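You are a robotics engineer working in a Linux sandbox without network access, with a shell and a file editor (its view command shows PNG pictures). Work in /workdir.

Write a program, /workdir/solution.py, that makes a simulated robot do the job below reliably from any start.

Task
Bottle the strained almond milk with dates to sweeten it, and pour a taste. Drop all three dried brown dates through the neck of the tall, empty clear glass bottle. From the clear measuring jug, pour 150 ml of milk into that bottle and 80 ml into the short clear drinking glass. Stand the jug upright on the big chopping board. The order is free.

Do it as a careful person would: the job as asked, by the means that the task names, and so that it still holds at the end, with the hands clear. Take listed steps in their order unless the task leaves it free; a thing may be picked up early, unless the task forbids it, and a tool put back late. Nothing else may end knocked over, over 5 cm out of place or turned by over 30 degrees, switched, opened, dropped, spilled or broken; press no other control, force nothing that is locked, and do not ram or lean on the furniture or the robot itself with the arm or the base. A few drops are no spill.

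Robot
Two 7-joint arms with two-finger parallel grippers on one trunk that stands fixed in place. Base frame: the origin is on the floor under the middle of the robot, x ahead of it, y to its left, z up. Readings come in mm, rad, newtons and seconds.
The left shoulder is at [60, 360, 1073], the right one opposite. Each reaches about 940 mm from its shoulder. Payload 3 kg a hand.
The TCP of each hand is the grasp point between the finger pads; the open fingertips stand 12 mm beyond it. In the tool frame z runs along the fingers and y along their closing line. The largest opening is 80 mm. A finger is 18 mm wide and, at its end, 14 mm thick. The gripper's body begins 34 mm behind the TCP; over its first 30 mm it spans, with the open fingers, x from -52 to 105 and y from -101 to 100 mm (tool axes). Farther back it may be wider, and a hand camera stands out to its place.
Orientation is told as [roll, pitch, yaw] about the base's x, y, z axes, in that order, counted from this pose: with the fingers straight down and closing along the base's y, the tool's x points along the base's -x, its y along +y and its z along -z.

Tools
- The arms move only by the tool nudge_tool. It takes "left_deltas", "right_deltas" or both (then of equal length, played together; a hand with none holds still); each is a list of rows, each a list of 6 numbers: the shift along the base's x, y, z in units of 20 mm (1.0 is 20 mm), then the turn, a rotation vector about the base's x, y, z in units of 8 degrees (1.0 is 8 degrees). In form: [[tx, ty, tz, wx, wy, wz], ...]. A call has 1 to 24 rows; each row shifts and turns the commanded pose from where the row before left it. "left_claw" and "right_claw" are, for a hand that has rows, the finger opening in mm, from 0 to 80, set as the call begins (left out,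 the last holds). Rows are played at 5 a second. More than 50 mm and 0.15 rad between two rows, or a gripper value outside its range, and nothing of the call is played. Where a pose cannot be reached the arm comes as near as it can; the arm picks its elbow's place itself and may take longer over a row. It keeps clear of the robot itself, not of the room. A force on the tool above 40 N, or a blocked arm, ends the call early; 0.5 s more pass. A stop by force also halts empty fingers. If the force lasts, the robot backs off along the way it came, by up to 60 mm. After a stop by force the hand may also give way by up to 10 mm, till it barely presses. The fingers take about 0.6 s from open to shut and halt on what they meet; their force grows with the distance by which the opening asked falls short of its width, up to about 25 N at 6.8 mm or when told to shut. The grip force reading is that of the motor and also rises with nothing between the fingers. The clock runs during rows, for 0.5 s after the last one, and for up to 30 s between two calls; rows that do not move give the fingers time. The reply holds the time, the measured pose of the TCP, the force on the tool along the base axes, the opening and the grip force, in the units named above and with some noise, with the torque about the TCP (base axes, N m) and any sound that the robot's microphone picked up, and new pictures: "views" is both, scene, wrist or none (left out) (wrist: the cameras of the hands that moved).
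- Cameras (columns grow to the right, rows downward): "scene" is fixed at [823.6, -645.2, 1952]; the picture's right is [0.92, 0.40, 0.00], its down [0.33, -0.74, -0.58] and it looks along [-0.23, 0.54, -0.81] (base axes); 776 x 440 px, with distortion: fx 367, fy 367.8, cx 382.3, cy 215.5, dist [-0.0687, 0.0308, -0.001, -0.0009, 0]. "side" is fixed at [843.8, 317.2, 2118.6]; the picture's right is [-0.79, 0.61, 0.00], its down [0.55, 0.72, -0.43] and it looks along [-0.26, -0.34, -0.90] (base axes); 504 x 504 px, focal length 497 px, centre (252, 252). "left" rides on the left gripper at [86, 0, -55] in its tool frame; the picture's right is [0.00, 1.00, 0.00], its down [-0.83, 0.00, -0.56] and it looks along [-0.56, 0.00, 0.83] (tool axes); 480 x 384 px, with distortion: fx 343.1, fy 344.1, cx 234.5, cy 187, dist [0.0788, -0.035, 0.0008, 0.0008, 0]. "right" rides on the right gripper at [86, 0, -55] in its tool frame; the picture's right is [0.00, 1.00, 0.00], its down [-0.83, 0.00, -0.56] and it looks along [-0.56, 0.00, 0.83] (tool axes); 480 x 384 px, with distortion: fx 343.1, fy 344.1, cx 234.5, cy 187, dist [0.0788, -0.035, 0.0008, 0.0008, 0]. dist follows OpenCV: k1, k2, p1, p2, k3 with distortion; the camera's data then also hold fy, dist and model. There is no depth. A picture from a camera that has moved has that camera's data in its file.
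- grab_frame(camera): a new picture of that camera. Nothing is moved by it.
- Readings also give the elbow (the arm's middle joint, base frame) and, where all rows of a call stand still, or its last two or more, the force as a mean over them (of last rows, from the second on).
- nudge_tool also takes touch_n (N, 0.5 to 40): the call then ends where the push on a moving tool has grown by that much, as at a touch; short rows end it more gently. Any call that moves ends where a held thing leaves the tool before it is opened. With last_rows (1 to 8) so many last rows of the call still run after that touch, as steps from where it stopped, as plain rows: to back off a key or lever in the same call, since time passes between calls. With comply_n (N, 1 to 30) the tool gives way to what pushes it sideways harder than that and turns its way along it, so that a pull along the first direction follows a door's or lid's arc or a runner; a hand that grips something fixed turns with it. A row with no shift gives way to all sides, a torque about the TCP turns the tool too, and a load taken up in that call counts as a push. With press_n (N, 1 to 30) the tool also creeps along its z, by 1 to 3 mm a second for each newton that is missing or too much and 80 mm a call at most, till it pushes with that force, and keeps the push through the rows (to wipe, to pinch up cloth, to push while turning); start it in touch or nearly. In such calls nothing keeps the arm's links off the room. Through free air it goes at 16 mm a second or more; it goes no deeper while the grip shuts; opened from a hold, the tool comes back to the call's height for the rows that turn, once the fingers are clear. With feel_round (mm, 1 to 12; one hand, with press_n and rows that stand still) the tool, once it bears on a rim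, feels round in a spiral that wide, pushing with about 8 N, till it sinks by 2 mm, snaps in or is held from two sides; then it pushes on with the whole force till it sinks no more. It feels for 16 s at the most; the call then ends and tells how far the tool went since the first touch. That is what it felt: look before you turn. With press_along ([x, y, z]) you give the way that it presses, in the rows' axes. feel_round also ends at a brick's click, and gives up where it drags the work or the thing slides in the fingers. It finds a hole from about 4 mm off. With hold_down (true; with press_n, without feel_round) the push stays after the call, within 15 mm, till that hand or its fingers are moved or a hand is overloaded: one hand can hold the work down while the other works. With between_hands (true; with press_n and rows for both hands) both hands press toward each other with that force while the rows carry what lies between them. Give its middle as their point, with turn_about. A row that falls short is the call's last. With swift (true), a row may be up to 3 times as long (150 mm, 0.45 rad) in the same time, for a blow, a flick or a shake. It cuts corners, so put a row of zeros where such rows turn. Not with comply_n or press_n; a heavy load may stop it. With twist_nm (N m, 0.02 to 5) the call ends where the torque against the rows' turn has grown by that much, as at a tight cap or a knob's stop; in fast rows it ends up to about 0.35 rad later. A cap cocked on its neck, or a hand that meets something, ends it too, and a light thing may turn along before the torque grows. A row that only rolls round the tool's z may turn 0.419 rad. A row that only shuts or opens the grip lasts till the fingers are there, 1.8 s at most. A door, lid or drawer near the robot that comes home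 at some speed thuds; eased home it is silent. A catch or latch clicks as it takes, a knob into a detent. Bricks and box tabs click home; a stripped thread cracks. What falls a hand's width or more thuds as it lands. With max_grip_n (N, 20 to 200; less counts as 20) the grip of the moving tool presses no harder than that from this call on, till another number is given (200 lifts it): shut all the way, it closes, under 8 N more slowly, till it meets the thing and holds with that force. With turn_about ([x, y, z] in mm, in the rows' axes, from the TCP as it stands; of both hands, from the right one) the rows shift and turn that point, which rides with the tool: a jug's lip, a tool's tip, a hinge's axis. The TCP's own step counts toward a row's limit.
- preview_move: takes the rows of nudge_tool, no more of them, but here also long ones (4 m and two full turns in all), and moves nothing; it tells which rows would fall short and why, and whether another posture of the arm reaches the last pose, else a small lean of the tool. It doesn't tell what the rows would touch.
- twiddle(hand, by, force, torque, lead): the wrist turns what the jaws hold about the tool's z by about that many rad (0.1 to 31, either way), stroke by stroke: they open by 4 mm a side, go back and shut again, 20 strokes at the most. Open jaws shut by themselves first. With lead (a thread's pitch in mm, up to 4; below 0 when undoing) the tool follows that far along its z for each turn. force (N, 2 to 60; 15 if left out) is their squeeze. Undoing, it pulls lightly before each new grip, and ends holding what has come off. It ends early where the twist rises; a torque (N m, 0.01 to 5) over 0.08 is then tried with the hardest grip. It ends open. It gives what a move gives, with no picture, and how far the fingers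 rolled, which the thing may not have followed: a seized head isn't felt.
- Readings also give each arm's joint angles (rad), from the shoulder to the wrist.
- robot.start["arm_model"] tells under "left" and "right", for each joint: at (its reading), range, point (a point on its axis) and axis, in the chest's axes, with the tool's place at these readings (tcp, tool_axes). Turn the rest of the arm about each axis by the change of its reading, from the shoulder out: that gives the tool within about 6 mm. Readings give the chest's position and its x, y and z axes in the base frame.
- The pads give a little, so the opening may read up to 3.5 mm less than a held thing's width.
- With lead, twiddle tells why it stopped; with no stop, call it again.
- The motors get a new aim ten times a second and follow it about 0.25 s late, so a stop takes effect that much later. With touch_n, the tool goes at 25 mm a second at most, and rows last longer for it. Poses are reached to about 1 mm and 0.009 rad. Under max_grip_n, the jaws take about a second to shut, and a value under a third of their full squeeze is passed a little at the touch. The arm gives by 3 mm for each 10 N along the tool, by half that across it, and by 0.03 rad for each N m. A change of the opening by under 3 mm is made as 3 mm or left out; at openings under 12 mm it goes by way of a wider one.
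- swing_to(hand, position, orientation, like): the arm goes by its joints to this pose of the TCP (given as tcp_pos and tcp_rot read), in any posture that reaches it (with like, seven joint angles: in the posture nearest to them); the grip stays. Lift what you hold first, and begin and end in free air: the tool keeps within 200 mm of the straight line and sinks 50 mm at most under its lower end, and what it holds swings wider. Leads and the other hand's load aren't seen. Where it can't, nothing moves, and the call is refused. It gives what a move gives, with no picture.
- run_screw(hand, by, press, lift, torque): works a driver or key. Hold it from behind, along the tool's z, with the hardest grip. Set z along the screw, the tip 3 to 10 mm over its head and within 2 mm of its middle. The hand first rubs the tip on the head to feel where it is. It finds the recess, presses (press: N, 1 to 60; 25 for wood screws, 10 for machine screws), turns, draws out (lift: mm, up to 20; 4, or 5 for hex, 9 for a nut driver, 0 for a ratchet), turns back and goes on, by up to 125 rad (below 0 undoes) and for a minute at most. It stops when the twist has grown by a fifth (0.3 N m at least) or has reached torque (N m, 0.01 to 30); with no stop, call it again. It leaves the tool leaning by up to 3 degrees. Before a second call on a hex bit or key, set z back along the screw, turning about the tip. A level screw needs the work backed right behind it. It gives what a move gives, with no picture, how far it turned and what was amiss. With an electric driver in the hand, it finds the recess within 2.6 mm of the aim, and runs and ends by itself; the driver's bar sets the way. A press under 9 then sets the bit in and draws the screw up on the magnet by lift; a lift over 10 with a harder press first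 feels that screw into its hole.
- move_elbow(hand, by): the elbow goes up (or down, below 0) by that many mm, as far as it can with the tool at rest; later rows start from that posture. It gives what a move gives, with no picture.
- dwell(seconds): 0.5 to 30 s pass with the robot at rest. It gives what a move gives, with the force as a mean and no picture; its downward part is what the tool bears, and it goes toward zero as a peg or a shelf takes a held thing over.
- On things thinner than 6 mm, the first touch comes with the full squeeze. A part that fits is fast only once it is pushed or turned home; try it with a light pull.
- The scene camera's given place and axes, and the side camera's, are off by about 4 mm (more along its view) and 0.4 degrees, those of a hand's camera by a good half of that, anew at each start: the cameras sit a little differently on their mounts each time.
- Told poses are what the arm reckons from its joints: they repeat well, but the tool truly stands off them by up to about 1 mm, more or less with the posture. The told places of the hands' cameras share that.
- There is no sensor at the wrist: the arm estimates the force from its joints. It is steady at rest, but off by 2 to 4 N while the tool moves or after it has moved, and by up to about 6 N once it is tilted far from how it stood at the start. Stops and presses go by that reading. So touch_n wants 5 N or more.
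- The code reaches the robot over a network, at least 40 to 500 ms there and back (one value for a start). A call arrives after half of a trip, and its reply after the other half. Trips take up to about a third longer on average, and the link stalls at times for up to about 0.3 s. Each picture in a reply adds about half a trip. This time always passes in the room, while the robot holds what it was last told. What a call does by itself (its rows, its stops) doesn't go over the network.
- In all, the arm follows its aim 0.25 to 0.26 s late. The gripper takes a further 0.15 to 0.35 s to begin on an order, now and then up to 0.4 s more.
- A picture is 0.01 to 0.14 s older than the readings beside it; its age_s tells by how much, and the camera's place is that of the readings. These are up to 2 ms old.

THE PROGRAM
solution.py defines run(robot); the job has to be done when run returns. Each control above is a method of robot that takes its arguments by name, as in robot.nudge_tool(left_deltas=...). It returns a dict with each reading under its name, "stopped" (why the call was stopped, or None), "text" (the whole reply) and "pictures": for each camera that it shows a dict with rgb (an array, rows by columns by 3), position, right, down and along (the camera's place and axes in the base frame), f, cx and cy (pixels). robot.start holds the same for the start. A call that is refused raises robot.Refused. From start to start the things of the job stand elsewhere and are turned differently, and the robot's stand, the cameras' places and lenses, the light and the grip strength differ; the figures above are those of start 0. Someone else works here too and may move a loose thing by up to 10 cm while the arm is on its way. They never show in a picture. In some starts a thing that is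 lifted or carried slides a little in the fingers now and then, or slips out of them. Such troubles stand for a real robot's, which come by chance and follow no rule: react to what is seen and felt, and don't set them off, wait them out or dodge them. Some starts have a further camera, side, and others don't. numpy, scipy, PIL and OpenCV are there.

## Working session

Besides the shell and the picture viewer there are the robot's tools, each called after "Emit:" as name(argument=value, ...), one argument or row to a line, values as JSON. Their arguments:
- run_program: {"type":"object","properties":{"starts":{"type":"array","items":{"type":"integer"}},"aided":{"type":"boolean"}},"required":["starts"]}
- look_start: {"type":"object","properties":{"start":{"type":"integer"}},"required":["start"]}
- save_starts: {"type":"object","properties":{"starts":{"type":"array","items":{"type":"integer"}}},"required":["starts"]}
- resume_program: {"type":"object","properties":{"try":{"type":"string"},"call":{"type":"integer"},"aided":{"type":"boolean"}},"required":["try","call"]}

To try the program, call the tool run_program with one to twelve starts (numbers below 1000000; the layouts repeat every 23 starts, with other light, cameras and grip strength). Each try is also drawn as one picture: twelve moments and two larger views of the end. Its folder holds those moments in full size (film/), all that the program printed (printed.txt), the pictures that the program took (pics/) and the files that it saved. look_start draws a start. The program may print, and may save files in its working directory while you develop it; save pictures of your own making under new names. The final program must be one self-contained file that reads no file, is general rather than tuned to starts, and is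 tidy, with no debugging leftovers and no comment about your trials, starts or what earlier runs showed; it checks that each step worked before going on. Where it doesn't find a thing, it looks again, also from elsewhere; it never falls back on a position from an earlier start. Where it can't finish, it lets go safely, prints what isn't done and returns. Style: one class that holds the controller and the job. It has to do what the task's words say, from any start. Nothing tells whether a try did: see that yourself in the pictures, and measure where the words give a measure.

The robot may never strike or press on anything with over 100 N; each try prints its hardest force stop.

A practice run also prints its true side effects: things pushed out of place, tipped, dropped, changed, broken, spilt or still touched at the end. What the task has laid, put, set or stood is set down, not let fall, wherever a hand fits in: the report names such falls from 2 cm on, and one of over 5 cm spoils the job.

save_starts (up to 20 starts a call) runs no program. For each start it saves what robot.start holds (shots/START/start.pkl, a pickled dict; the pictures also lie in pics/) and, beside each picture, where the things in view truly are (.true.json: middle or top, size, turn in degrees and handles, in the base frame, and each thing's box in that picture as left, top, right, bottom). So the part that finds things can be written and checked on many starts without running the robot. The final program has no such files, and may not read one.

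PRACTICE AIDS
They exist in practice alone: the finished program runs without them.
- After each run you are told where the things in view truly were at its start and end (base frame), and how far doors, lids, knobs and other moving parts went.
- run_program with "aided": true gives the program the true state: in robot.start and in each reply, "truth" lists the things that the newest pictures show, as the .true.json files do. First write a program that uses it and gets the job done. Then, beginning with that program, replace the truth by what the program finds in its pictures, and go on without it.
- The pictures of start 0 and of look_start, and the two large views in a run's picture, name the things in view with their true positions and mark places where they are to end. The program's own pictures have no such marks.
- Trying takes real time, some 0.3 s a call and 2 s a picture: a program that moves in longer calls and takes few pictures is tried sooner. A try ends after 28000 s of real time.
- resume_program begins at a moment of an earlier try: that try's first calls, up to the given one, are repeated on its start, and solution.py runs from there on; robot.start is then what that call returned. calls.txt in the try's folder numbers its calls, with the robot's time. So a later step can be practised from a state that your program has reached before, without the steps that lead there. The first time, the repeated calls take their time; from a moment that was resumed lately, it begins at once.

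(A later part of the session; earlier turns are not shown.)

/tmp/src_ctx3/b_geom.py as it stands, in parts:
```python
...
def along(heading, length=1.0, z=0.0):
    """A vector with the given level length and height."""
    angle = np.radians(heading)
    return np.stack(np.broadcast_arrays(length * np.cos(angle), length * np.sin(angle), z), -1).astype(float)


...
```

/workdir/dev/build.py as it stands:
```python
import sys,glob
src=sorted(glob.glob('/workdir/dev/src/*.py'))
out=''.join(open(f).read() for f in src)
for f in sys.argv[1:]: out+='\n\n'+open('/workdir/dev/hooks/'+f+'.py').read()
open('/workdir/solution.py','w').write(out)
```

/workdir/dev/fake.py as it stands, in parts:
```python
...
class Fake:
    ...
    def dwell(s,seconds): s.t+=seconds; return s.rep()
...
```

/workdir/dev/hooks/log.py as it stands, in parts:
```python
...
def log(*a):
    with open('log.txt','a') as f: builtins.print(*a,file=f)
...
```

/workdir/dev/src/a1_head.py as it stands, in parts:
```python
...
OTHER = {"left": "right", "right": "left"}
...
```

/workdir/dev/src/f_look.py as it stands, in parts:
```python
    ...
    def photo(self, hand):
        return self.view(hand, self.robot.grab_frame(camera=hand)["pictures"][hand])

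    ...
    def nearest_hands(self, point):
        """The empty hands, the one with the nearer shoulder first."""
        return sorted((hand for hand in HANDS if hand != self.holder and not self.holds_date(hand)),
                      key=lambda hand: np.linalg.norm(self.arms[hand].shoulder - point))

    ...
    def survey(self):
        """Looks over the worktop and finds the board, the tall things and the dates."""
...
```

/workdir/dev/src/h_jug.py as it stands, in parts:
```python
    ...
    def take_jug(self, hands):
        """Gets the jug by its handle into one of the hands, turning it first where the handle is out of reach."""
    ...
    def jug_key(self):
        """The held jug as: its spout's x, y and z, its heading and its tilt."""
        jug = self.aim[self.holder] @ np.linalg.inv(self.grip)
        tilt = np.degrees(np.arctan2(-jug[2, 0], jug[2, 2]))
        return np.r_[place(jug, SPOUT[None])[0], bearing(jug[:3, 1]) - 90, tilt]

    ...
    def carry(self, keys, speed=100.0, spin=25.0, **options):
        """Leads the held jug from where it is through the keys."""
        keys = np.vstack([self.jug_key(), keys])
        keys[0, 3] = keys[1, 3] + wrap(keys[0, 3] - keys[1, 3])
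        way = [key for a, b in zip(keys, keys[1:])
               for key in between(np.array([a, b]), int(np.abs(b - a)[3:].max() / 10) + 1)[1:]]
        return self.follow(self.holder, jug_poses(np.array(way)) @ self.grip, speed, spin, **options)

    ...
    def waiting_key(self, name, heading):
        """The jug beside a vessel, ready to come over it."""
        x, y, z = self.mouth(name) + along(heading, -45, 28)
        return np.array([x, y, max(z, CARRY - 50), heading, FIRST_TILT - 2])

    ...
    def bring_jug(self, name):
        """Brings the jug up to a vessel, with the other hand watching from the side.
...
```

```bash
cd /workdir/dev; cat src/d_find.py src/e_motion.py
```

```text
# ---------------------------------------------------------------------------------- finding things

def lines_of(name, plain):
    """Points and tangents of a vessel's fixed edges; a plain jug has neither spout nor handle."""
    curves = [along(np.linspace(0, 360, count + 1), radius, z) for radius, z, count in RINGS[name]]
    if name == "jug":
        angles = np.linspace(25, 335, 41) if plain else np.r_[-180:-36:8, -36:36:4, 36:181:8]
        lip = np.exp(-(wrap(angles) / 15.5) ** 2) * (not plain)
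        curves.append(along(angles, 58.7 + 11 * lip, 144 - 2 * lip))
        curves += [np.insert(between(HANDLE_LINE, 3), 1, y, 1) for y in (-10, 10) if not plain]
    middles = [(curve[1:] + curve[:-1]) / 2 for curve in curves]
    tangents = np.vstack([np.diff(curve, axis=0) for curve in curves])
    for ring, (_, _, count) in zip(middles, RINGS[name]):
        ring[:, :2] /= np.cos(np.pi / count)
    return np.vstack(middles), tangents / np.linalg.norm(tangents, axis=1, keepdims=True)


def outline(name, frames, eye, plain=False):
    """The edges that a vessel shows to an eye, for each of its poses: points, and tangents."""
    radius, z = between(np.array(WALLS[name], float), 16 // (len(WALLS[name]) - 1)).T
    slope = np.tile(np.gradient(radius, z), 2)
    radius, z, side = np.tile(radius, 2), np.tile(z, 2), np.repeat([1, -1], len(z))
    local = ((eye - frames[:, None, :3, 3]) @ frames[:, :3, :3])[:, 0]
    cosine = (radius + slope * (local[:, 2:] - z)) / np.linalg.norm(local[:, :2], axis=1, keepdims=True)
    angle = bearing(local)[:, None] + side * np.degrees(np.arccos(np.clip(cosine, -1, 1)))
    flanks = along(angle, radius, z), along(angle, slope, 1) * (np.abs(cosine) < 1)[..., None]
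    points, tangents = (np.concatenate([np.broadcast_to(fixed, (len(frames),) + fixed.shape), flank], 1)
                        for fixed, flank in zip(lines_of(name, plain), flanks))
    return place(frames, points), tangents @ np.swapaxes(frames[:, :3, :3], 1, 2)


def likeness(view, name, frames, blur=0, plain=False):
    """How well a picture shows the vessel at each of the poses."""
    return np.concatenate([edge_match(view, *outline(name, part, view.eye, plain), blur).mean(1)
                           for part in np.array_split(frames, len(frames) // 1500 + 1)])


def shows(view, points, margin=0):
    """Which of the points lie inside the picture."""
    column, row = project(view, points)
    return (np.abs(column / view.image.shape[1] - 0.5) < 0.5 - margin) & (np.abs(row / view.image.shape[0] - 0.5) < 0.5 - margin)


def peaks(values, places, apart, count):
    """The indices of the highest values whose places lie apart from each other."""
    values, chosen = values.astype(float), []
    while len(chosen) < count and np.isfinite(values).any():
        chosen.append(values.argmax())
        values[np.linalg.norm(places - places[chosen[-1]], axis=1) < apart] = -np.inf
    return chosen


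def find_vessel(views, name, spots, heading=None):
    """The best fit of an upright vessel near any of the spots: its foot, its heading and its likeness in each view."""
    def total(frames, blur, plain):
        return sum(np.maximum(likeness(view, name, frames, blur, plain), 0) ** 2 for view in views)

    fits = []
    for spot in spots[peaks(total(pose(spots), 2, True), spots, 14, 6)]:
        def frames(rows):
            return pose(np.c_[rows[:, :2], np.full(len(rows), spot[2])], rows[:, 2] if rows.shape[1] > 2 else 0)
        fits.append(climb(lambda rows: total(frames(rows), 0, True), spot[:2], (2.5, 2.5), 4) + (spot[2],))
    xy, _, z = max(fits, key=lambda fit: fit[1])
    foot = np.r_[xy, z]
    if name == "jug":
        headings = np.arange(-180, 180, 3.0)
        values = total(pose(foot, headings), 1, False)
        if heading is not None:
            values *= 1 + 0.06 * (np.abs(wrap(headings - heading)) < 20)
        (foot[0], foot[1], heading), _ = climb(lambda rows: total(pose(np.c_[rows[:, :2], 0 * rows[:, 2] + z], rows[:, 2]), 0, False),
                                               np.r_[xy, headings[values.argmax()]], (1, 1, 2), 4)
    return foot, heading, [likeness(view, name, pose(foot, heading or 0)[None])[0] for view in views]


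def map_points(height):
    """The cells of the worktop's map, at a height."""
    x, y = (origin + MAP_STEP * np.arange(count) for origin, count in zip(MAP_ORIGIN, MAP_SHAPE))
    return np.dstack(np.broadcast_arrays(x[:, None], y, height))


def wooden(view, tint=0.45):
    """For each cell of the map: 1 where the picture shows light wood at least this orange, -1 where it doesn't."""
    cells = map_points(BOARD)
    red, green, blue = np.moveaxis(cv2.GaussianBlur(sample(view, cells), (0, 0), 1) + 4, -1, 0)
    orange = (red > (1 + tint) * blue) & ((red > (1 + tint / 3) * green) | (red > 250)) & (red < 1.9 * green)
    light = red > 0.42 * np.percentile(view.image[..., 0], 97)
    return np.where(orange & light, 1.0, -1.0) * shows(view, cells, 0.01)


def find_board(views):
    """The pose of the board's top, and the share of it that looks like its wood."""
    votes = np.clip(sum(np.maximum(wooden(view), -0.5) for view in views), -1, 1).astype(np.float32)
    x, y = grid(*[np.linspace(-0.5, 0.5, 9)] * 2)
    border = np.maximum(np.abs(x), np.abs(y)) == 0.5

    def score(rows, margin):
        inner, outer = (np.c_[np.c_[x, y] * (BOARD_SIZE + extra), 0 * x] for extra in (-2 * margin, 2 * margin))
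        cells = (place(pose(np.c_[rows[:, :2], 0 * rows[:, 0]], rows[:, 2]), np.vstack([inner, outer[border]]))[..., :2]
                 - MAP_ORIGIN) / MAP_STEP
        values = cv2.remap(cv2.GaussianBlur(votes, (0, 0), margin / 3), cells[..., ::-1].astype(np.float32), None, cv2.INTER_LINEAR)
        return values[:, :len(x)].mean(1) - 0.4 * values[:, len(x):].mean(1)

    trials = np.transpose(grid(np.arange(450, 950, 25), np.arange(-400, 400, 25), np.arange(0, 180, 6)))
    rough, _ = climb(lambda rows: score(rows, 20), trials[score(trials, 25).argmax()], (12, 12, 3), 2)
    (bx, by, yaw), quality = climb(lambda rows: score(rows, 7), rough, (6, 6, 1.5), 3)
    return pose((bx, by, BOARD), yaw), quality


def find_funnel(views):
    """The foot of the blue funnel, or None."""
    spots = map_points(TABLE)[::3, ::3].reshape(-1, 3)
    body = np.vstack([along(np.arange(0, 360, 45), radius, z) for radius, z in ((56, 6), (36, 35), (12, 65))])
    votes = 0
    for view in views:
        red, green, blue = np.moveaxis(view.image + 6, -1, 0)
        mask = ((blue > 1.35 * red) & (blue > 1.15 * green) & (blue > 40)).astype(np.float32)
        votes = votes + sample(view, spots[:, None] + body, mask).mean(1) ** 2
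    return spots[votes > 0.95 * votes.max()].mean(0) if votes.max() > 0.6 else None


def date_like(colour, step):
    """For each cell of a level picture, how much darker and redder than its ground it is; shadows are olive."""
    red, green, blue = np.moveaxis(np.log(colour + 8), -1, 0)
    size = int(34 / step) | 1
    ground = cv2.morphologyEx(cv2.blur(red, (size // 6,) * 2), cv2.MORPH_CLOSE, np.ones((size, size), np.uint8))
    olive = cv2.GaussianBlur(2 * green - red - blue, (0, 0), 0.7 / step)
    weight = np.exp(8 * np.minimum(red - ground, 0))
    usual = cv2.blur(olive * weight, (2 * size,) * 2) / cv2.blur(weight, (2 * size,) * 2)
    return np.clip((ground - red - 0.2) / 0.3, 0, 1) * np.clip((usual - olive + 0.04) / 0.2, 0, 1)


def find_dates(view, middle, reach, step):
    """Dates that lie level with a point and within reach of it, as rows of x, y, z, heading and misfit."""
    offsets = np.arange(-reach, reach, step)
    cells = middle + np.dstack(np.broadcast_arrays(offsets[:, None], offsets, 0.0))
    inside = shows(view, cells, 0.01)
    evidence = date_like(cv2.GaussianBlur(sample(view, cells), (0, 0), 0.7 / step), step)
    found = []
    for least in (0.3, 0.5, 0.7):
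        mask = cv2.morphologyEx((evidence > least).astype(np.uint8), cv2.MORPH_OPEN, np.ones((3, 3), np.uint8))
        for contour in cv2.findContours(mask, cv2.RETR_EXTERNAL, cv2.CHAIN_APPROX_NONE)[0]:
            hull = cv2.convexHull(contour)
            moments = cv2.moments(hull)
            if not 330 < moments["m00"] * step ** 2 < 1150 or not inside[contour[:, 0, 1], contour[:, 0, 0]].all():
                continue
            centre = middle + np.array([moments["m01"], moments["m10"], 0]) / moments["m00"] * step - (reach, reach, 0)
            spread = np.array([[moments["mu02"], moments["mu11"]], [moments["mu11"], moments["mu20"]]]) / moments["m00"]
            slant = (centre - view.eye)[:2] / (view.eye[2] - centre[2]) * DATE_MIDDLE
            values, vectors = np.linalg.eigh(4 * spread * step ** 2 - np.outer(slant, slant))
            width, length = 2 * np.sqrt(np.maximum(values, 1)) + step
            blob = cv2.fillConvexPoly(np.zeros(mask.shape, np.uint8), hull, 1)
            near, far = (cv2.dilate(blob, np.ones((int(gap / step) | 1,) * 2, np.uint8)) for gap in (7, 20))
            misfit = (((length - 39) / 5) ** 2 + ((width - 19) / 3.5) ** 2 + ((1 - mask[blob > 0].mean()) / 0.2) ** 2
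                      + (evidence[far > near].mean() / 0.1) ** 2)
            found.append(np.r_[centre, bearing(vectors[:, 1]), misfit])
    found = np.reshape(found, (-1, 5))
    found = found[found[:, 4] < 7]
    return found[peaks(-found[:, 4], found[:, :2], 14, 9)]


def darkened(before, after, foot):
    """The area (mm2) of the bottle's floor that is darker in the second of two pictures from one place."""
    x, y = np.mgrid[-38:39:2, -38:39:2]
    cells = foot + np.dstack([x, y, 0 * x + 18])
    first, second = (np.log(cv2.GaussianBlur(sample(view, cells)[..., 0], (0, 0), 1) + 10) for view in (before, after))
    loss = (first - second)[np.hypot(x, y) < 38]
    return 4 * np.sum(loss > np.median(loss) + 0.2)


def slid(rows):
    """The jug's pose in its former frame after it has slid forward and upward and turned in the fingers."""
    return pose(HANDLE + np.insert(rows[:, :2], 1, 0, 1), pitch=rows[:, 2]) @ pose(-HANDLE)


def find_held_jug(views, jug):
    """The change of pose (see slid) that fits the pictures of the held jug best, and its likeness."""
    def score(rows, blur=0):
        return (sum(likeness(view, "jug", jug @ slid(rows), blur) for view in views)
                - 0.0012 * (rows[:, :2] ** 2).sum(1) - 0.0002 * rows[:, 2] ** 2)

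    trials = np.transpose(grid([0, -3, 3], [0, -3, 3], np.arange(-16, 16.1, 1.0)))
    return climb(score, trials[score(trials, 1).argmax()], (1, 1, 0.5), 3)


# ---------------------------------------------------------------------------------- measuring milk

HEIGHTS = np.arange(-2, 75, 0.25)


def walls_of(view, name, foot):
    """The log colours of a vessel's near and far wall, by HEIGHTS and in 15 upright strips."""
    angles = bearing(view.eye - foot) + np.linspace(-55, 55, 75)
    walls = [np.log(sample(view, foot + along(angles + turn, INSIDE[name][0], HEIGHTS[:, None])) + 8) for turn in (0, 180)]
    return np.reshape(walls, (2, len(HEIGHTS), 15, 5, 3)).mean(3)


def milk_depth(walls, empty, name, most):
    """How deep the milk stands: from the dark edge under it to the first edge above, which may be wavy."""
    rise, rise_empty = (4 * ndimage.gaussian_filter1d(np.median(w[0].mean(2), 1), 3, order=1) for w in (walls, empty))
    gained = (rise - np.maximum(rise_empty, 0)) * (np.abs(HEIGHTS - INSIDE[name][1]) < 4.5)
    if gained.max() < 0.045:
        return 0.0
    weights = np.maximum(rise / rise[gained.argmax()] - 0.6, 0) * (np.abs(HEIGHTS - HEIGHTS[gained.argmax()]) < 2.5)
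    floor = np.average(HEIGHTS, weights=weights)
    change = 4 * ndimage.gaussian_filter(walls, (0, 4, 0.9, 0), order=(0, 1, 0, 0))
    grey = change.mean(3, keepdims=True)
    strength = np.sqrt(grey[..., 0] ** 2 + 8 * ((change - grey) ** 2).mean(3))
    span = (HEIGHTS > floor + 2) & (HEIGHTS < floor + max(most, 8))
    near, far = (strength / (strength + 0.015))[:, span]
    near *= np.maximum.accumulate(np.diff(near, axis=0, prepend=1) > 0)
    below = np.maximum.accumulate(np.vstack([np.zeros((16, 15)), near]))[:len(near)]
    gain = near - 0.6 * below + 0.5 * ndimage.maximum_filter1d(np.median(far, 1), 17)[:, None]
    bend = 0.05 * np.abs(np.subtract.outer(HEIGHTS[span], HEIGHTS[span])) ** 1.3
    totals = [gain[:, 0]]
    for strip in gain.T[1:]:
        totals.append(strip + (totals[-1] - bend).max(1))
    line = [totals[-1].argmax()]
    for total in totals[-2::-1]:
        line.append((total - bend[line[-1]]).argmax())
    return HEIGHTS[span][line].mean() - floor


def capacity(tilt):
    """How much the jug can hold at a tilt."""
    x, z = grid(np.arange(-59.5, 60), np.arange(4.5, 142))
    width = 2 * np.sqrt(np.maximum((48 + z / 16) ** 2 - x ** 2, 0))
    under = (x - SPOUT[0] + 3) * np.sin(np.radians(tilt)) + (SPOUT[2] - z) * np.cos(np.radians(tilt))
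    return width @ np.clip(under + 0.5, 0, 1) / 1000


def drained(excess, seconds):
    """What is left after a time of the milk that stands above the spout's lip."""
    above = np.maximum(excess, 0)
    return np.minimum(excess, above * (1 + 0.024 * seconds * above ** 0.4) ** -2.5)


class Job:
    """Drives both arms and does the job."""

    def __init__(self, robot):
        self.robot = robot
        self.state = robot.start
        self.random = np.random.default_rng(0)
        self.arms = {hand: arm_of(robot.start, hand) for hand in HANDS}
        self.aim = {hand: self.tcp(hand) for hand in HANDS}
        self.home = {hand: self.joints(hand) for hand in HANDS}
        self.mounts = {hand: [] for hand in HANDS}
        self.board = None
        self.things = {}
        self.lost = {"bottle", "glass", "jug"}
        self.jug_heading = 0.0
        self.dates = []
        self.holder = None
        self.grip = None
        self.dry_tilt = FIRST_TILT
        self.dropped = 0
        self.poured = {}
        self.stood = False

    # ------------------------------------------------------------------------------ readings

    def tcp(self, hand):
        roll, pitch, yaw = np.degrees(self.state[hand + "_tcp_rot"])
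        return pose(self.state[hand + "_tcp_pos"], yaw, pitch, roll) @ DOWN

    def joints(self, hand):
        return np.array(self.state[hand + "_joint angles"])

    def width(self, hand):
        return self.state[hand + "_width"]

    # ------------------------------------------------------------------------------ planning

    def carried(self, hand, fingers=True):
        """Balls in the tool's frame around the hand and what it holds."""
        balls = [HAND_BALLS] + [FINGER_BALLS] * fingers
        if hand == self.holder:
            points = place(np.linalg.inv(self.grip), JUG_SKIN)
            balls.append(np.c_[points, np.zeros(len(points))])
        return np.vstack(balls)

    def obstacles(self, ignore):
        """Upright cylinders (axis, radius, top) around the tall things that stand on the worktop."""
        for name, foot in self.things.items():
            if name not in ignore and not (name == "jug" and self.holder):
                yield from ((foot[:2], radius, foot[2] + height) for radius, height in HULL[name])
                if name == "jug":
                    yield (foot + along(self.jug_heading, -85))[:2], 20, foot[2] + 140

    def gap_to_arm(self, hand, centres, radii, joints):
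        """Room between the balls and the other arm, as it would stand at the given joints."""
        others, sizes = arm_balls(self.arms[OTHER[hand]], joints, self.carried(OTHER[hand]))
        square = (centres ** 2).sum(-1)[..., None] - 2 * centres @ others.T + (others ** 2).sum(-1)
        return (np.sqrt(np.maximum(square, 0)) - sizes - radii[:, None]).min((-1, -2))

    def room(self, hand, joints, floor=HIGH, ignore=(), fingers=True, other=True):
        """The least distance of the arm at these joints from anything that it might hit."""
        centres, radii = arm_balls(self.arms[hand], joints, self.carried(hand, fingers))
        floor = floor if "bottle" in self.things else TALLEST
        bottom = centres[..., 2] - radii
        gaps = [bottom[..., 2:7].min(-1) - max(floor, LOW + 50), bottom[..., 7:].min(-1) - floor,
                (centres[..., 7:, 0] - radii[7:]).min(-1) - self.arms[hand].shoulder[0] - 90]
        for axis, radius, top in self.obstacles(ignore):
            apart = np.linalg.norm(centres[..., :2] - axis, axis=-1)
            gaps.append((np.hypot(np.maximum(apart - radius, 0), np.maximum(centres[..., 2] - top, 0)) - radii).min(-1))
        if other:
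            gaps.append(self.gap_to_arm(hand, centres, radii, self.joints(OTHER[hand])) - 15)
        return np.min(gaps, 0)

    def postures(self, hand, targets, tries):
        """Joints with a raised elbow that reach the targets, and the target that each belongs to."""
        arm = self.arms[hand]
        index = np.repeat(np.arange(len(targets)), tries)
        seeds = [0, 0.2, 0, 1.7, 0, 1.4, 0] + self.random.normal(size=(len(index), 7)) * [.4, .3, .4, .3, .7, .4, 0]
        seeds[:, 0] += arm.axes[0, 2] * np.radians(bearing(targets[index, :3, 3] - arm.shoulder))
        seeds[:, 6] = self.random.uniform(arm.low[6] + 0.5, arm.high[6] - 0.5, len(index))
        seeds[::tries] = self.joints(hand)
        joints, reached = inverse(arm, targets[index], seeds, 22)
        return index[reached], joints[reached]

    def plan(self, hand, paths, costs=0.0, tries=0, least=4.0, **scene):
        """Ranks paths (path, step, 4, 4) of the tool: a list of (cost, index, joints at each step).

        With tries, the arm may begin in any posture; without, it begins as it stands.
        """
        arm = self.arms[hand]
        if tries:
            index, joints = self.postures(hand, paths[:, 0], tries)
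        else:
            index, joints = np.arange(len(paths)), np.tile(self.joints(hand), (len(paths), 1))
            least = min(least, self.room(hand, self.joints(hand), **scene) - 1)
        track = np.zeros((len(index), 0, 7))
        for step in range(paths.shape[1]):
            if len(index):
                joints, good = inverse(arm, paths[index, step], joints, 6)
                good &= joints[:, 3] > 0.62
                track = np.concatenate([track, joints[:, None]], 1)[good]
                index, joints = index[good], joints[good]
        if not len(index):
            return []
        room = np.concatenate([self.room(hand, part, **scene) for part in np.array_split(track, len(track) // 50 + 1)])
        limit = np.minimum(track - arm.low, arm.high - track).min((1, 2))
        cost = (np.broadcast_to(costs, len(paths))[index]
                + 4 * np.maximum(0.45 - limit, 0)
                + 3 * np.maximum(1.0 - track[..., 3].min(1), 0) + 0.8 * np.maximum(1.7 - track[..., 3].min(1), 0)
                + 2 * np.maximum(0.5 - track[..., 5].min(1), 0)
                + 0.3 * np.abs(track[..., 2]).max(1)
                + 0.3 * np.abs(np.diff(track, axis=1)).max(2).sum(1)
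                + 0.15 * np.abs(track[:, 0] - self.joints(hand)).max(1)
                + np.maximum(1 - room / 35, 0).mean(1) * 3 + np.maximum(1 - room.min(1) / 20, 0) * 2)
        return [(cost[i], index[i], track[i]) for i in np.argsort(cost) if room[i].min() >= least]

    def route(self, hand, goal):
        """Joint postures that lead to the goal through free air, or None."""
        arm, start = self.arms[hand], self.joints(hand)
        needed = min(20.0, self.room(hand, np.array([start, goal])).min() - 2)
        if self.room(hand, between(np.array([start, goal]), 30)).min() >= needed:
            return np.array([start, goal])
        for spread in (0.4, 0.8):
            middles = np.repeat([(start + goal) / 2, self.home[hand]], 60, 0)
            vias = np.clip(middles + self.random.normal(size=middles.shape) * spread, arm.low + 0.3, arm.high - 0.3)
            keys = np.stack(np.broadcast_arrays(start, vias, goal), 1)
            for key in keys[np.argsort(np.linalg.norm(np.diff(keys, axis=1), axis=2).sum(1))]:
                if key[1, 3] > 0.7 and self.room(hand, between(key, 24)).min() >= needed:
                    return key
        return None

    # ------------------------------------------------------------------------------ moving

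    def arrived(self, hand, target):
        """Whether the last call ran to its end and left the hand at the target."""
        shift, turn = difference(self.tcp(hand), target)
        done = not self.state["stopped"] and np.linalg.norm(shift) < 5 and np.linalg.norm(turn) < 0.04
        self.aim[hand] = target if done else self.tcp(hand)
        return done

    def follow(self, hand, poses, speed=150.0, spin=35.0, **options):
        """Leads the tool through the poses at no more than speed mm and spin degrees a second."""
        poses = np.concatenate([[self.aim[hand]], np.reshape(poses, (-1, 4, 4))])
        rows = []
        for shift, turn in zip(*difference(poses[:-1], poses[1:])):
            seconds = max(np.linalg.norm(shift) / speed, np.degrees(np.linalg.norm(turn)) / spin)
            count = int(np.ceil(5 * seconds - 1e-3))
            rows += [(np.r_[shift / 20, np.degrees(turn) / 8] / max(count, 1)).tolist()] * count
        for first in range(0, len(rows), 24):
            part = np.array(rows[first:first + 24])
            target = shifted(self.aim[hand], 20 * part[:, :3].sum(0))
            for turn in Rotation.from_rotvec(8 * part[:, 3:], degrees=True).as_matrix():
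                target[:3, :3] = turn @ target[:3, :3]
            self.state = self.robot.nudge_tool(**{hand + "_deltas": part.tolist()}, **options)
            if not self.arrived(hand, target):
                return False
        return True

    def fingers(self, hand, opening, **options):
        self.state = self.robot.nudge_tool(**{hand + "_deltas": [[0] * 6] * 6, hand + "_claw": opening}, **options)
        return self.width(hand)

    def swing(self, hand, goal, target=None):
        """Takes the arm by its joints to a posture, and there to the target pose if one is given."""
        keys = self.route(hand, goal)
        if keys is None:
            return False
        stops = [q for a, b in zip(keys, keys[1:])
                 for q in between(np.array([a, b]), int(np.abs(b - a).max() / 1.6) + 1)[1:]]
        for joints in stops:
            frame = target if joints is stops[-1] and target is not None else forward(self.arms[hand], joints)[0]
            angles = angles_of(frame @ DOWN)
            try:
                self.state = self.robot.swing_to(hand=hand, position=frame[:3, 3].tolist(),
                                                 orientation=angles.tolist(), like=joints.tolist())
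            except self.robot.Refused:
                return False
            if not self.arrived(hand, frame):
                return False
        return True

    def enter(self, hand, paths, ranking):
        """Swings to the beginning of the best path that the arm can get to; returns its index."""
        for _, index, track in ranking[:6]:
            if self.swing(hand, track[0], paths[index, 0]):
                return index
        return None
```

```bash
cd /workdir/dev; cat src/f_look.py src/g_dates.py; cat hooks/log.py hooks/trace.py hooks/cal.py hooks/m1.py hooks/m3.py hooks/exp20.py pours.py
```

```text
    # ------------------------------------------------------------------------------ looking

    def view(self, hand, picture):
        """A hand's picture made ready for use; the first ones with open fingers show how its camera sits."""
        if self.width(hand) > 78 and len(self.mounts[hand]) < 9:
            self.mounts[hand].append(mount_of(view_of(picture), self.tcp(hand), self.width(hand))[0])
        return view_of(picture, np.median(self.mounts[hand] or [(0, 0, 0)], 0))

    def photo(self, hand):
        return self.view(hand, self.robot.grab_frame(camera=hand)["pictures"][hand])

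    def retire(self, hand):
        """Takes an empty hand up and out of the other's way."""
        arm = self.arms[hand]
        side = np.sign(arm.shoulder[1])
        rest = tool((400, 380 * side, 1330), 0, 90)[None, None]
        if np.linalg.norm(self.tcp(hand)[:3, 3] - rest[0, 0, :3, 3]) > 10:
            self.rise(hand)
            self.enter(hand, rest, self.plan(hand, rest, tries=20))

    def rise(self, hand):
        """Lifts a hand that is down among the things, as straight up as the arm allows."""
        lack = HIGH + 45 - self.aim[hand][2, 3]
        if lack > 15 or self.room(hand, self.joints(hand)) < 5:
            inward, extra = grid([0, 30, 60, 100], [0, 40, 90])
            toward = bearing(self.arms[hand].shoulder - self.aim[hand][:3, 3])
            ends = shifted(self.aim[hand], along(toward, inward, max(lack, 10) + extra))
            for _, index, track in self.plan(hand, ends[:, None], inward / 100 + extra / 100, least=-50)[:1]:
                self.follow(hand, ends[index], speed=80)

    def hidden(self, eyes, target, name):
        """Whether some other tall thing stands between each of the eyes and the target."""
        points = target + np.linspace(0, 1, 30)[:, None, None] * (eyes - target)
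        blocked = np.zeros(len(eyes), bool)
        for axis, radius, top in self.obstacles([name]):
            apart = np.linalg.norm(points[..., :2] - axis, axis=-1)
            blocked |= ((apart < radius + 30) & (points[..., 2] < top + 15)).any(0)
        return blocked

    def viewpoints(self, hand, target, dips, distances, name, headings, costs, **scene):
        """Poses from which a hand's camera faces a point, and their ranking; the first values are preferred."""
        heading, dip, distance = grid(headings, dips, distances)
        paths = viewpoint(target, heading, dip, distance)[:, None]
        foot = self.things.get(name, np.asarray(target, float))
        cost = (np.repeat(costs, len(dips) * len(distances))
                + np.abs(dip - dips[0]) / 25 + np.abs(distance - distances[0]) / 120
                + 3 * self.hidden((paths[:, 0] @ CAMERA)[:, :3, 3], foot, name))
        return paths, self.plan(hand, paths, cost, tries=4, least=15, **scene)

    def look_from(self, hand, paths, ranking):
        """A picture from the best of the viewpoints, or None where the arm gets to none of them."""
        self.rise(hand)
        if self.enter(hand, paths, ranking) is None:
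            return None
        if self.width(hand) < 75:
            self.fingers(hand, 80)
        return self.photo(hand)

    def look_at(self, hand, target, dips, distances, name=None, aside=0.0):
        """A picture of a point from the hand's own side, or from so many degrees round from there."""
        turns = np.arange(-90, 91, 15)
        headings = bearing(target - self.arms[hand].shoulder) + aside + turns
        return self.look_from(hand, *self.viewpoints(hand, target, dips, distances, name, headings, np.abs(turns) / 40))

    def make_way(self, hand, busy):
        """Retires a hand that is in the way of the other arm's coming postures."""
        if self.gap_along(hand, self.joints(hand), busy) < 30:
            self.retire(hand)

    def gap_along(self, hand, joints, busy):
        """Room between this arm at the joints and the other arm at all of its busy postures."""
        centres, radii = arm_balls(self.arms[OTHER[hand]], busy, self.carried(OTHER[hand]))
        return self.gap_to_arm(OTHER[hand], centres, radii, joints).min()

    def nearest_hands(self, point):
        """The empty hands, the one with the nearer shoulder first."""
        return sorted((hand for hand in HANDS if hand != self.holder and not self.holds_date(hand)),
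                      key=lambda hand: np.linalg.norm(self.arms[hand].shoulder - point))

    def look_down(self, target, name=None, aside=0.0):
        """Pictures (one, or none where no hand gets there) of a place on the worktop from well above it."""
        for hand in self.nearest_hands(target):
            view = self.look_at(hand, np.r_[target[:2], BOARD + 30], (62, 52), (450, 520), name, aside)
            if view is not None:
                return [view]
        return []

    # ------------------------------------------------------------------------------ knowing where things are

    def survey(self):
        """Looks over the worktop and finds the board, the tall things and the dates."""
        pictures = self.robot.start["pictures"]
        scene, views = view_of(pictures["scene"]), [self.view(hand, pictures[hand]) for hand in HANDS]
        for places in (((780, 170, 0), (530, 190, -35)), ((700, 330, -30), (650, 60, 30))):
            for side in (1, -1):
                for x, y, aside in places:
                    views += self.look_down(np.array([x, side * y, BOARD]), aside=side * aside)
            self.board, quality = find_board(views + [scene])
            if quality > 0.8:
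                break
        else:
            raise RuntimeError("the chopping board is not to be seen")
        funnel = find_funnel(views + [scene])
        for name in ("bottle", "jug", "glass"):
            self.locate(name, views)
        if funnel is not None:
            self.things["funnel"] = funnel
        self.dates = self.dates_in(views)

    def ground(self, points):
        """The height of the board or the table under each of the points."""
        local = (points[..., :2] - self.board[:2, 3]) @ self.board[:2, :2]
        return np.where((np.abs(local) < BOARD_SIZE / 2).all(-1), BOARD, TABLE)

    def spots(self, name):
        """Places on the worktop at which a vessel may stand, clear of the other vessels."""
        xy = np.transpose(grid(np.arange(300, 1050, 7), np.arange(-500, 500, 7)))
        for other in set(RINGS) - self.lost - {name, "jug" if self.holder else name}:
            xy = xy[np.linalg.norm(xy - self.things[other][:2], axis=1) > HULL[other][0][0] + 20]
        return np.c_[xy, self.ground(xy)]

    def locate(self, name, views=()):
        """Finds a lost vessel, with pictures from more and more places until two of them agree on it."""
        views, spots, foot = list(views), self.spots(name), self.things.get(name)
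        for attempt, aside in enumerate((0, 45, 0, -45, 20, 0, -20, 60, 0)):
            if name in self.lost and views:
                foot, heading, fits = find_vessel(views, name, spots)
                if max(fits) > 0.46 and sum(fit > 0.36 for fit in fits) > 1:
                    self.note(name, foot, heading)
            if name not in self.lost:
                return
            if attempt % 3 == 2:
                foot = spots[self.random.integers(len(spots))]
            for view in self.look_down(foot, name, aside):
                views.append(view)
                if find_vessel([view], name, foot[None])[2][0] < 0.25:
                    spots = spots[np.linalg.norm(spots - foot, axis=1) > 15]
        raise RuntimeError(f"the {name} is not to be seen standing anywhere")

    def note(self, name, foot, heading):
        self.things[name] = foot
        self.lost.discard(name)
        if name == "jug":
            self.jug_heading = heading

    def confirm(self, name, view):
        """Brings a vessel's place up to date from a picture; tells whether it stands as it was believed to."""
        if view is None:
            return False
        old, facing, spots = self.things[name], self.jug_heading, self.spots(name)
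        foot, heading, (here,) = find_vessel([view], name, old[None], facing)
        *elsewhere, (there,) = find_vessel([view], name, spots[np.linalg.norm(spots - old, axis=1) < 135], facing)
        if here > max(0.3, 0.75 * there):
            sight = old - view.eye
            if -sight[2] < np.linalg.norm(sight[:2]):
                # From low down, only a sideways shift can be measured well.
                side = along(bearing(sight) + 90)
                shift, _ = climb(lambda rows: likeness(view, name, pose(old + rows * side, heading))
                                 - 0.003 * rows[:, 0] ** 2, [0], [3])
                foot = old + shift * side
            self.note(name, foot, heading)
            return np.linalg.norm(foot - old) < 7 and abs(wrap(heading - facing)) < 10
        if there > 0.46:
            self.note(name, *elsewhere)
        else:
            self.lost.add(name)
        return False

    def dates_in(self, views):
        """The missing dates as far as two pictures agree on them, the surest first."""
        found = np.vstack([np.zeros((0, 5))] + [
            find_dates(view, np.r_[self.board[:2, 3], level + DATE_MIDDLE], 420, 1.4)
            for view in views for level in (BOARD, TABLE)])
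        found = found[(found[:, 2] == self.ground(found) + DATE_MIDDLE)
                      & (np.linalg.norm(found[:, :2] - self.things["bottle"][:2], axis=1) > 55)]
        together = np.linalg.norm(found[:, None, :2] - found[:, :2], axis=-1) < 10
        support = np.where(together.sum(1) > 1, together @ (7 - found[:, 4]) - found[:, 4], -np.inf)
        return list(found[peaks(support, found[:, :2], 18, DATES - self.dropped)])

    # ------------------------------------------------------------------------------ the dates

    def bottle_dates(self):
        """Drops the dates into the bottle one by one, looking for them anew when none is known."""
        searches = [(0, 0), (-130, 130), (130, -130), (130, 130), (-130, -130)]
        for _ in range(16):
            if self.dropped == DATES or not (self.dates or searches):
                break
            self.locate("bottle")
            if not self.dates:
                middle = self.board[:3, 3] + (*searches.pop(0), 0)
                self.dates = self.dates_in(self.look_down(middle, aside=30) + self.look_down(middle, aside=-30))
                continue
            picked = self.pick_date(self.dates.pop(0))
            if picked:
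                hand, held, path = picked
                try:
                    self.dropped += self.drop_date(hand, held)
                finally:
                    self.return_date(hand, path)

    def date_paths(self, hand, date, grips):
        """Ways down to a date (x, y, z, heading), for grips given as rows of turn, dip and roll."""
        grasp = tool(date[:3], date[3] + grips[:, 0], grips[:, 1], grips[:, 2])
        corners = np.array([(x, y, 12.0) for x in (-9, 9) for y in (-27, 27)])
        sunk = date[2] - DATE_MIDDLE + 1.5 - place(grasp, corners)[..., 2].min(1)
        grasp = grasp @ pose(np.multiply.outer(sunk / grasp[:, 2, 2], [0, 0, 1.0]))
        close = grasp @ pose((0, 0, -45))
        top = shifted(close, along(bearing(self.arms[hand].shoulder - date[:3]), 45, 0))
        top[:, 2, 3] = HIGH + 45
        return np.stack([top, shifted(close, (top - close)[:, :3, 3] / 2), close, grasp], 1)

    def date_near(self, hand, date):
        """The date as the hand's camera sees it now, or None; one that has been moved is noted for a new approach."""
        found = find_dates(self.photo(hand), date[:3], 60, 0.6)
        found = found[found[:, 4] < 5]
        if not len(found):
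            return None
        seen = found[np.linalg.norm(found[:, :2] - date[:2], axis=1).argmin()]
        seen[3] = date[3] + wrap(2 * (seen[3] - date[3])) / 2
        if np.linalg.norm(seen[:2] - date[:2]) < 15 and abs(seen[3] - date[3]) < 25:
            return seen
        self.dates = [seen] + [other for other in self.dates if np.linalg.norm(other[:2] - seen[:2]) > 15]
        return None

    def pick_date(self, date):
        """Takes a date with a light grip. Returns the hand, the date's pose in the tool's frame and the way down."""
        grips = np.transpose(grid([0, 180, -25, 25, 155, 205], [45, 60, 75, 90, 105, 120], [-12, -6, 0, 6, 12]))
        costs = np.abs(wrap(2 * grips[:, 0])) / 25 + np.abs(grips[:, 1] - 90) / 20 + np.abs(grips[:, 2]) / 7
        for hand in self.nearest_hands((date[:3] + self.things["bottle"]) / 2):
            self.rise(hand)
            paths = self.date_paths(hand, date, grips)
            ranking = self.plan(hand, paths, costs, tries=4, floor=date[2], fingers=False, other=False)
            if ranking:
                self.make_way(OTHER[hand], ranking[0][2])
            index = self.enter(hand, paths, ranking)
            if index is not None:
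                break
        else:
            return None
        for steps, touch in ((slice(1, 3), {}), (slice(2, 4), {"touch_n": 10})):
            date = self.date_near(hand, date)
            if date is None:
                return None
            path = self.date_paths(hand, date, grips[[index]])[0]
            if not self.follow(hand, path[steps], **{hand + "_claw": 34}, **touch):
                self.follow(hand, self.aim[hand] @ pose((0, 0, -45)))
                return None
        held = np.linalg.inv(self.aim[hand]) @ pose(date[:3], date[3] + grips[index, 0])
        for opening in (15, 12):
            self.fingers(hand, opening, max_grip_n=20)
            if self.holds_date(hand):
                self.follow(hand, path[2::-1], speed=80)
                break
        if self.holds_date(hand):
            return hand, held, path
        self.fingers(hand, 34)
        return None

    def holds_date(self, hand):
        return hand != self.holder and self.state[hand + "_finger_force"] > 1.2 and 10 < self.width(hand) < 24

    def return_date(self, hand, path):
        """Lays a date that is still in the hand back where it came from."""
        if self.holds_date(hand):
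            ranking = self.plan(hand, path[None], tries=20, floor=TABLE, fingers=False, least=0)
            if self.enter(hand, path[None], ranking) is None:
                raise RuntimeError("there is no way to lay a date down again")
            self.follow(hand, path[1:], touch_n=8)
            self.fingers(hand, 34)
            self.follow(hand, path[2::-1])

    def drop_paths(self, held):
        """Ways that stand a held date on end with its tip in the bottle's mouth, and their costs."""
        heading, dip = grid(np.arange(0, 360, 20), [15, 25, 35, 45, 135, 145, 155, 165, 175])
        ends = tool((0, 0, 0), heading, dip)
        middle, axis = (ends @ held)[:, :3, 3], (ends @ held)[:, :3, 0]
        slant = np.degrees(np.arccos(np.minimum(np.abs(axis[:, 2]), 1)))
        ends[:, :2, 3] = self.things["bottle"][:2] - (middle - 7 * axis * np.sign(axis[:, 2:]))[:, :2]
        corners = np.array([(x, 0, z) for x in (-9.0, 9.0) for z in (-20, 12)])
        ends[:, 2, 3] = self.mouth("bottle")[2] + 4 - place(ends, corners)[..., 2].min(1)
        return np.stack([shifted(ends, (0, 0, 45)), ends], 1)[slant < 27], slant[slant < 27] / 12

    def drop_date(self, hand, held):
        """Lets the held date fall into the bottle; tells whether the other hand saw it arrive."""
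        watcher = OTHER[hand]
        outward = -np.sign(self.arms[watcher].shoulder[1])
        for aside in (25, 25, 55, 0, 25):
            self.locate("bottle")
            view = self.look_at(watcher, self.things["bottle"] + (0, 0, 130), (42, 32, 22), (340, 400, 470), "bottle",
                                aside * outward)
            if not self.confirm("bottle", view):
                continue
            paths, costs = self.drop_paths(held)
            index = self.enter(hand, paths, self.plan(hand, paths, costs, tries=4, fingers=False, least=2))
            if not self.holds_date(hand):
                return False
            if index is None:
                continue
            planned = self.things["bottle"]
            inside = self.follow(hand, paths[index, 1], touch_n=8)
            before = self.photo(watcher)
            inside = inside and self.confirm("bottle", before) and np.linalg.norm(self.things["bottle"] - planned) < 4
            if inside:
                self.fingers(hand, 34)
            self.follow(hand, paths[index, 0])
            if inside:
                return bool(darkened(before, self.photo(watcher), planned) > 150)
        return False
import builtins, pickle, time as _time
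BUDGET=4200
np.set_printoptions(precision=2, suppress=True, linewidth=200)
def log(*a):
    with open('log.txt','a') as f: builtins.print(*a,file=f)
class Spy:
    """robot wrapper: logs stops, keeps the truth"""
    def __init__(s,r):
        s.t0=_time.time(); s.r=r; s.start=r.start; s.Refused=r.Refused; s.n=0; s.truth={}; s.shots=[]; s.t=0; s.note(r.start); s.tag=''
    def note(s,rep):
        by={}
        for t in rep.get('truth',[]): by.setdefault(t['name'],[]).append(t)
        s.truth.update(by); s.t=rep.get('time_s',s.t)
    def __getattr__(s,name):
        f=getattr(s.r,name)
        def call(**kw):
            if s.n>520 or _time.time()-s.t0>BUDGET: raise SystemError('call budget')
            try: rep=f(**kw)
            except s.Refused as e:
                log('   REFUSED',name,str(e)[:200]); raise
            s.n+=1; s.note(rep)
            if rep.get('stopped'): log(f'   [{s.n} t={s.t}] STOP',name,rep['stopped'])
            extra=[l for l in rep['text'].split('\n') if 'sound' in l or 'short' in l]
            if extra: log(f'   [{s.n} t={s.t}]',str(extra)[:300])
            return rep
        return call
def true_jug(spy):
    t=spy.truth['measuring jug'][0]; c=np.array(t['centre'])-along(t['yaw'],17); return np.r_[c[:2],c[2]-72],wrap(t['yaw']+180),t['tilt']
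def true_things(spy):
    b=spy.truth['glass bottle'][0]['centre']; g=spy.truth['drinking glass'][0]['centre']
    return {'bottle':np.array([b[0],b[1],920.]),'glass':np.array([g[0],g[1],900.]),'jug':true_jug(spy)[0]}
J=[None]
def wrapm(name):
    f=getattr(Job,name)
    def g(s,*a,**k):
        t=_time.time(); r=f(s,*a,**k)
        log(f'[{s.robot.n} t={s.robot.t}] {name}',[x for x in a if isinstance(x,str)],'->',(round(r[0]) if name=='bring_jug' and r else str(r[0] if isinstance(r,tuple) else r)[:20]),'%.1fs'%(_time.time()-t)); return r
    setattr(Job,name,g)
for n in ('pick_date','drop_date','take_jug','grasp_jug','turn_jug','lift_jug','bring_jug','stand_jug','pour'): wrapm(n)
_arr=Job.arrived
def arrived(s,hand,target):
    r=_arr(s,hand,target)
    if not r: log('   not arrived',hand,*difference(s.tcp(hand),target),s.joints(hand))
    return r
Job.arrived=arrived
_route=Job.route
def route(s,hand,goal):
    r=_route(s,hand,goal)
    if r is None: log('   no route',hand,s.joints(hand),goal)
    return r
Job.route=route
_reach=Job.reachable
def reachable(s,keys):
    r=_reach(s,keys)
    if not r: log('   preview says no',keys[-1])
    return r
Job.reachable=reachable
_fing=Job.fingers
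def fingers(s,hand,w,**o):
    r=_fing(s,hand,w,**o)
    if w<20: log('   fingers',hand,w,r,s.state[hand+'_finger_force'])
    return r
Job.fingers=fingers
_conf=Job.confirm
def confirm(s,name,view):
    old=s.things[name]; r=_conf(s,name,view)
    log(f'   [{s.robot.n}] confirm',name,r,s.things[name],'shift',(s.things[name]-old)[:2],round(s.jug_heading,1) if name=='jug' else '','LOST' if name in s.lost else '')
    return r
Job.confirm=confirm
_surv=Job.survey
def survey(s):
    _surv(s); log(f'[{s.robot.n}] survey',s.board[:2,3],round(bearing(s.board[:3,0])),s.things,s.jug_heading,[d.round(1).tolist() for d in s.dates])
Job.survey=survey
_dark=darkened
def darkened(*a):
    r=_dark(*a); log('   darkened',r); return r
_held=find_held_jug; HELD=[None]
def find_held_jug(views,jug):
    r=_held(views,jug); HELD[0]=r
    if len(views)>1: log('   held refit',r)
    return r
_md=milk_depth; POUR=[]
def milk_depth(walls,empty,name,most):
    import inspect
    r=_md(walls,empty,name,most); s=J[0]; L=inspect.currentframe().f_back.f_locals
    if 'excess' in L:
        b=L['best']; log(f"   [{s.robot.n} t={s.robot.t}] {name} tilt {s.jug_key()[4]:.1f} depth {r:.1f} model {L['depths'][b]:.1f} excess {L['excess'][b]:.0f} poured {L['poured'][b]:.0f} calm {L['calm']} held",HELD[0][0].round(1),round(HELD[0][1],2))
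        POUR.append(dict(n=s.robot.n,t=s.robot.t,name=name,tilt=s.jug_key()[4],depth=r,calm=L['calm'],foot=s.things[name],mount=np.median(s.mounts[OTHER[s.holder]],0),watcher=OTHER[s.holder],jug=s.aim[s.holder]@np.linalg.inv(s.grip)))
    return r
def job_main(j): j.run()
def run(robot):
    j=J[0]=Job(Spy(robot))
    try: job_main(j)
    finally: pickle.dump(POUR,open('pour.pkl','wb')); log('END',j.poured,j.dropped,j.stood,j.robot.n,j.robot.t)
def dump(j,name,h):
    k=j.waiting_key(name,h); k[:3]+=along(h,-55,0)
    j.carry(k); k[4]=75; j.carry(k,spin=10); k[4]=100; r=j.carry(k,spin=10); j.state=j.robot.dwell(seconds=6); log('dumped',r,j.jug_key()); j.photo(OTHER[j.holder])
def job_main(j):
    j.survey()
    if 'bottle' in MODE: j.bottle_dates()
    j.take_jug(j.nearest_hands(j.things['jug']))
    for name in MODE or ['bottle']:
        w=j.bring_jug(name)
        if MODE:
            j.pour(name,*w); log('true',true_things(j.robot),true_jug(j.robot),'believed',j.things,j.aim[j.holder]@np.linalg.inv(j.grip)@np.array([0,0,0,1.]),j.jug_key())
            j.carry(j.waiting_key(name,w[0]))
    dump(j,name,w[0])
MODE=[]
MODE=['glass']
import os
BUDGET=3300
def dump(j,name,h):
    k=j.waiting_key(name,h); k[:3]+=along(h,-55,0)
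    j.carry(k); k[4]=100; r=j.carry(k,spin=20); j.state=j.robot.dwell(seconds=2); log('dumped',r,j.jug_key()); j.photo(OTHER[j.holder])
def shot(j,name,empty,calm):
    w=OTHER[j.holder]; v=j.photo(w); d=_md(walls_of(v,name,j.things[name]),empty,name,55); h=j.holder
    log(f'   [{j.robot.n} t={j.robot.t}] {name} tilt {j.jug_key()[4]:.1f} depth {d:.1f}',(j.tcp(h)-j.aim[h])[:3,3],j.state[h+'_wrist_force'],j.state[h+'_torque'],'real %.0f'%(_time.time()-j.robot.t0))
    POUR.append(dict(n=j.robot.n,t=j.robot.t,name=name,tilt=j.jug_key()[4],depth=d,calm=calm,foot=j.things[name],mount=np.median(j.mounts[w],0),watcher=w,jug=j.aim[h]@np.linalg.inv(j.grip)))
def job_main(j):
    for k in range(12):
        try: os.mkdir(f'/tmp/ticket/{k}'); break
        except OSError: pass
    dates,fast,go_on=[(0,0,0),(0,1,0),(1,1,0),(0,0,0),(0,1,0),(1,1,0),(0,0,0),(0,1,1),(1,1,0),(0,0,1),(0,1,1),(1,1,0)][k]
    log('VARIANT dates',dates,'fast',fast,'go_on',go_on)
    j.survey()
    if dates: j.bottle_dates()
    j.take_jug(j.nearest_hands(j.things['jug'])); name='bottle'
    h,view=j.bring_jug(name); j.confirm(name,view); j.refit_jug(view)
    j.carry(j.pour_key(name,h,42),speed=60); empty=walls_of(j.photo(OTHER[j.holder]),name,j.things[name])
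    for t in (50,54): j.carry(j.pour_key(name,h,t),spin=6); shot(j,name,empty,0)
    for t in (np.arange(55.6,68.5,1.6) if fast else np.arange(55,67.5,.8)):
        j.carry(j.pour_key(name,h,t),spin=2.5)
        if not fast: j.state=j.robot.dwell(seconds=.5)
        shot(j,name,empty,0)
    j.state=j.robot.dwell(seconds=.5); shot(j,name,empty,0)
    j.carry(j.pour_key(name,h,t-8),spin=10); shot(j,name,empty,1)
    for i in range(3): j.state=j.robot.dwell(seconds=.6); shot(j,name,empty,1)
    log('true',true_things(j.robot),true_jug(j.robot),'believed',j.things,j.jug_key())
    j.carry(j.waiting_key(name,h))
    if go_on:
        j.put_jug_down(); j.bottle_dates(); j.clear_hands()
    else: dump(j,name,h)
from env import *
def pours(r):
    P=pickle.load(open(f'/workdir/runs/{r}/pour.pkl','rb'))
    C=[l.split() for l in open(f'/workdir/runs/{r}/calls.txt') if l[0].isdigit()]
    F=[f for f in sorted(glob.glob(f'/workdir/runs/{r}/pics/*.png'),key=lambda f:int(os.path.basename(f).split('_')[0])) if '/000_' not in f]
    G=[int(c[0]) for c in C if c[3]=='grab_frame']; assert len(G)==len(F),(len(G),len(F))
    out=[]
    for name in ('bottle','glass'):
        R=[p for p in P if p['name']==name]
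        if not R: continue
        W=[(n,f) for n,f in zip(G,F) if R[0]['watcher'] in f]
        for p in R: p['file']=[f for n,f in W if n<=p['n']][-1]
        k=[f for n,f in W].index(R[0]['file'])
        out.append(dict(run=r,name=name,foot=R[0]['foot'],mount=R[0]['mount'],empty=W[k-1][1],rows=R))
    return out
def unwrap(v,name,foot):
    A,Z=np.meshgrid(np.linspace(-85,85,110),np.arange(70,-10,-.5))
    P=foot+along(bearing(v.eye-foot)+np.degrees(np.arcsin(A/86)),INSIDE[name][0],Z); im=sample(v,P); im=np.clip(im*220/np.percentile(im,97),0,255)[...,::-1].astype(np.uint8).copy()
    for z in range(0,70,10): cv2.line(im,(0,(70-z)*2),(5,(70-z)*2),(0,0,255),1)
    return im
if __name__=='__main__':
    rows=[]
    for r in sys.argv[2:]:
      for S in pours(r):
        if S['name']!=sys.argv[1]: continue
        R=[p for p in S['rows'] if p['tilt']>(59 if S['name']=='bottle' else 0)]
        R=[R[int(i)] for i in np.linspace(0,len(R)-1,12)]
        ims=[unwrap(view_of(pic(S['empty']),S['mount']),S['name'],S['foot'])]; cv2.putText(ims[0],r[-2:],(8,12),0,0.4,(0,255,0),1)
        for p in R:
            ims.append(unwrap(view_of(pic(p['file']),S['mount']),S['name'],S['foot'])); cv2.putText(ims[-1],f"{p['tilt']:.0f} {p['depth']:.1f}",(8,12),0,0.4,(0,255,0),1)
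        rows.append(np.hstack(ims)); print(r,S['foot'])
    cv2.imwrite('v.png',np.vstack(rows))
```

```bash
cd /workdir/dev; cat > hooks/v0.py <<'EOF'
BUDGET=1800
def job_main(j):
    j.survey()
    j.take_jug(j.nearest_hands(j.things['jug']))
    name='bottle'
    w=j.bring_jug(name)
    if w is None: name='glass'; w=j.bring_jug(name)
    h=w[0]
    k=j.waiting_key(name,h); k[:3]+=along(h,-55,0)
    j.carry(k); k[4]=100; r=j.carry(k,spin=20); j.state=j.robot.dwell(seconds=2.5); log('dumped',r,j.jug_key()); j.photo(OTHER[j.holder])
EOF
python3 build.py log trace v0
```

```text
(no output)
```

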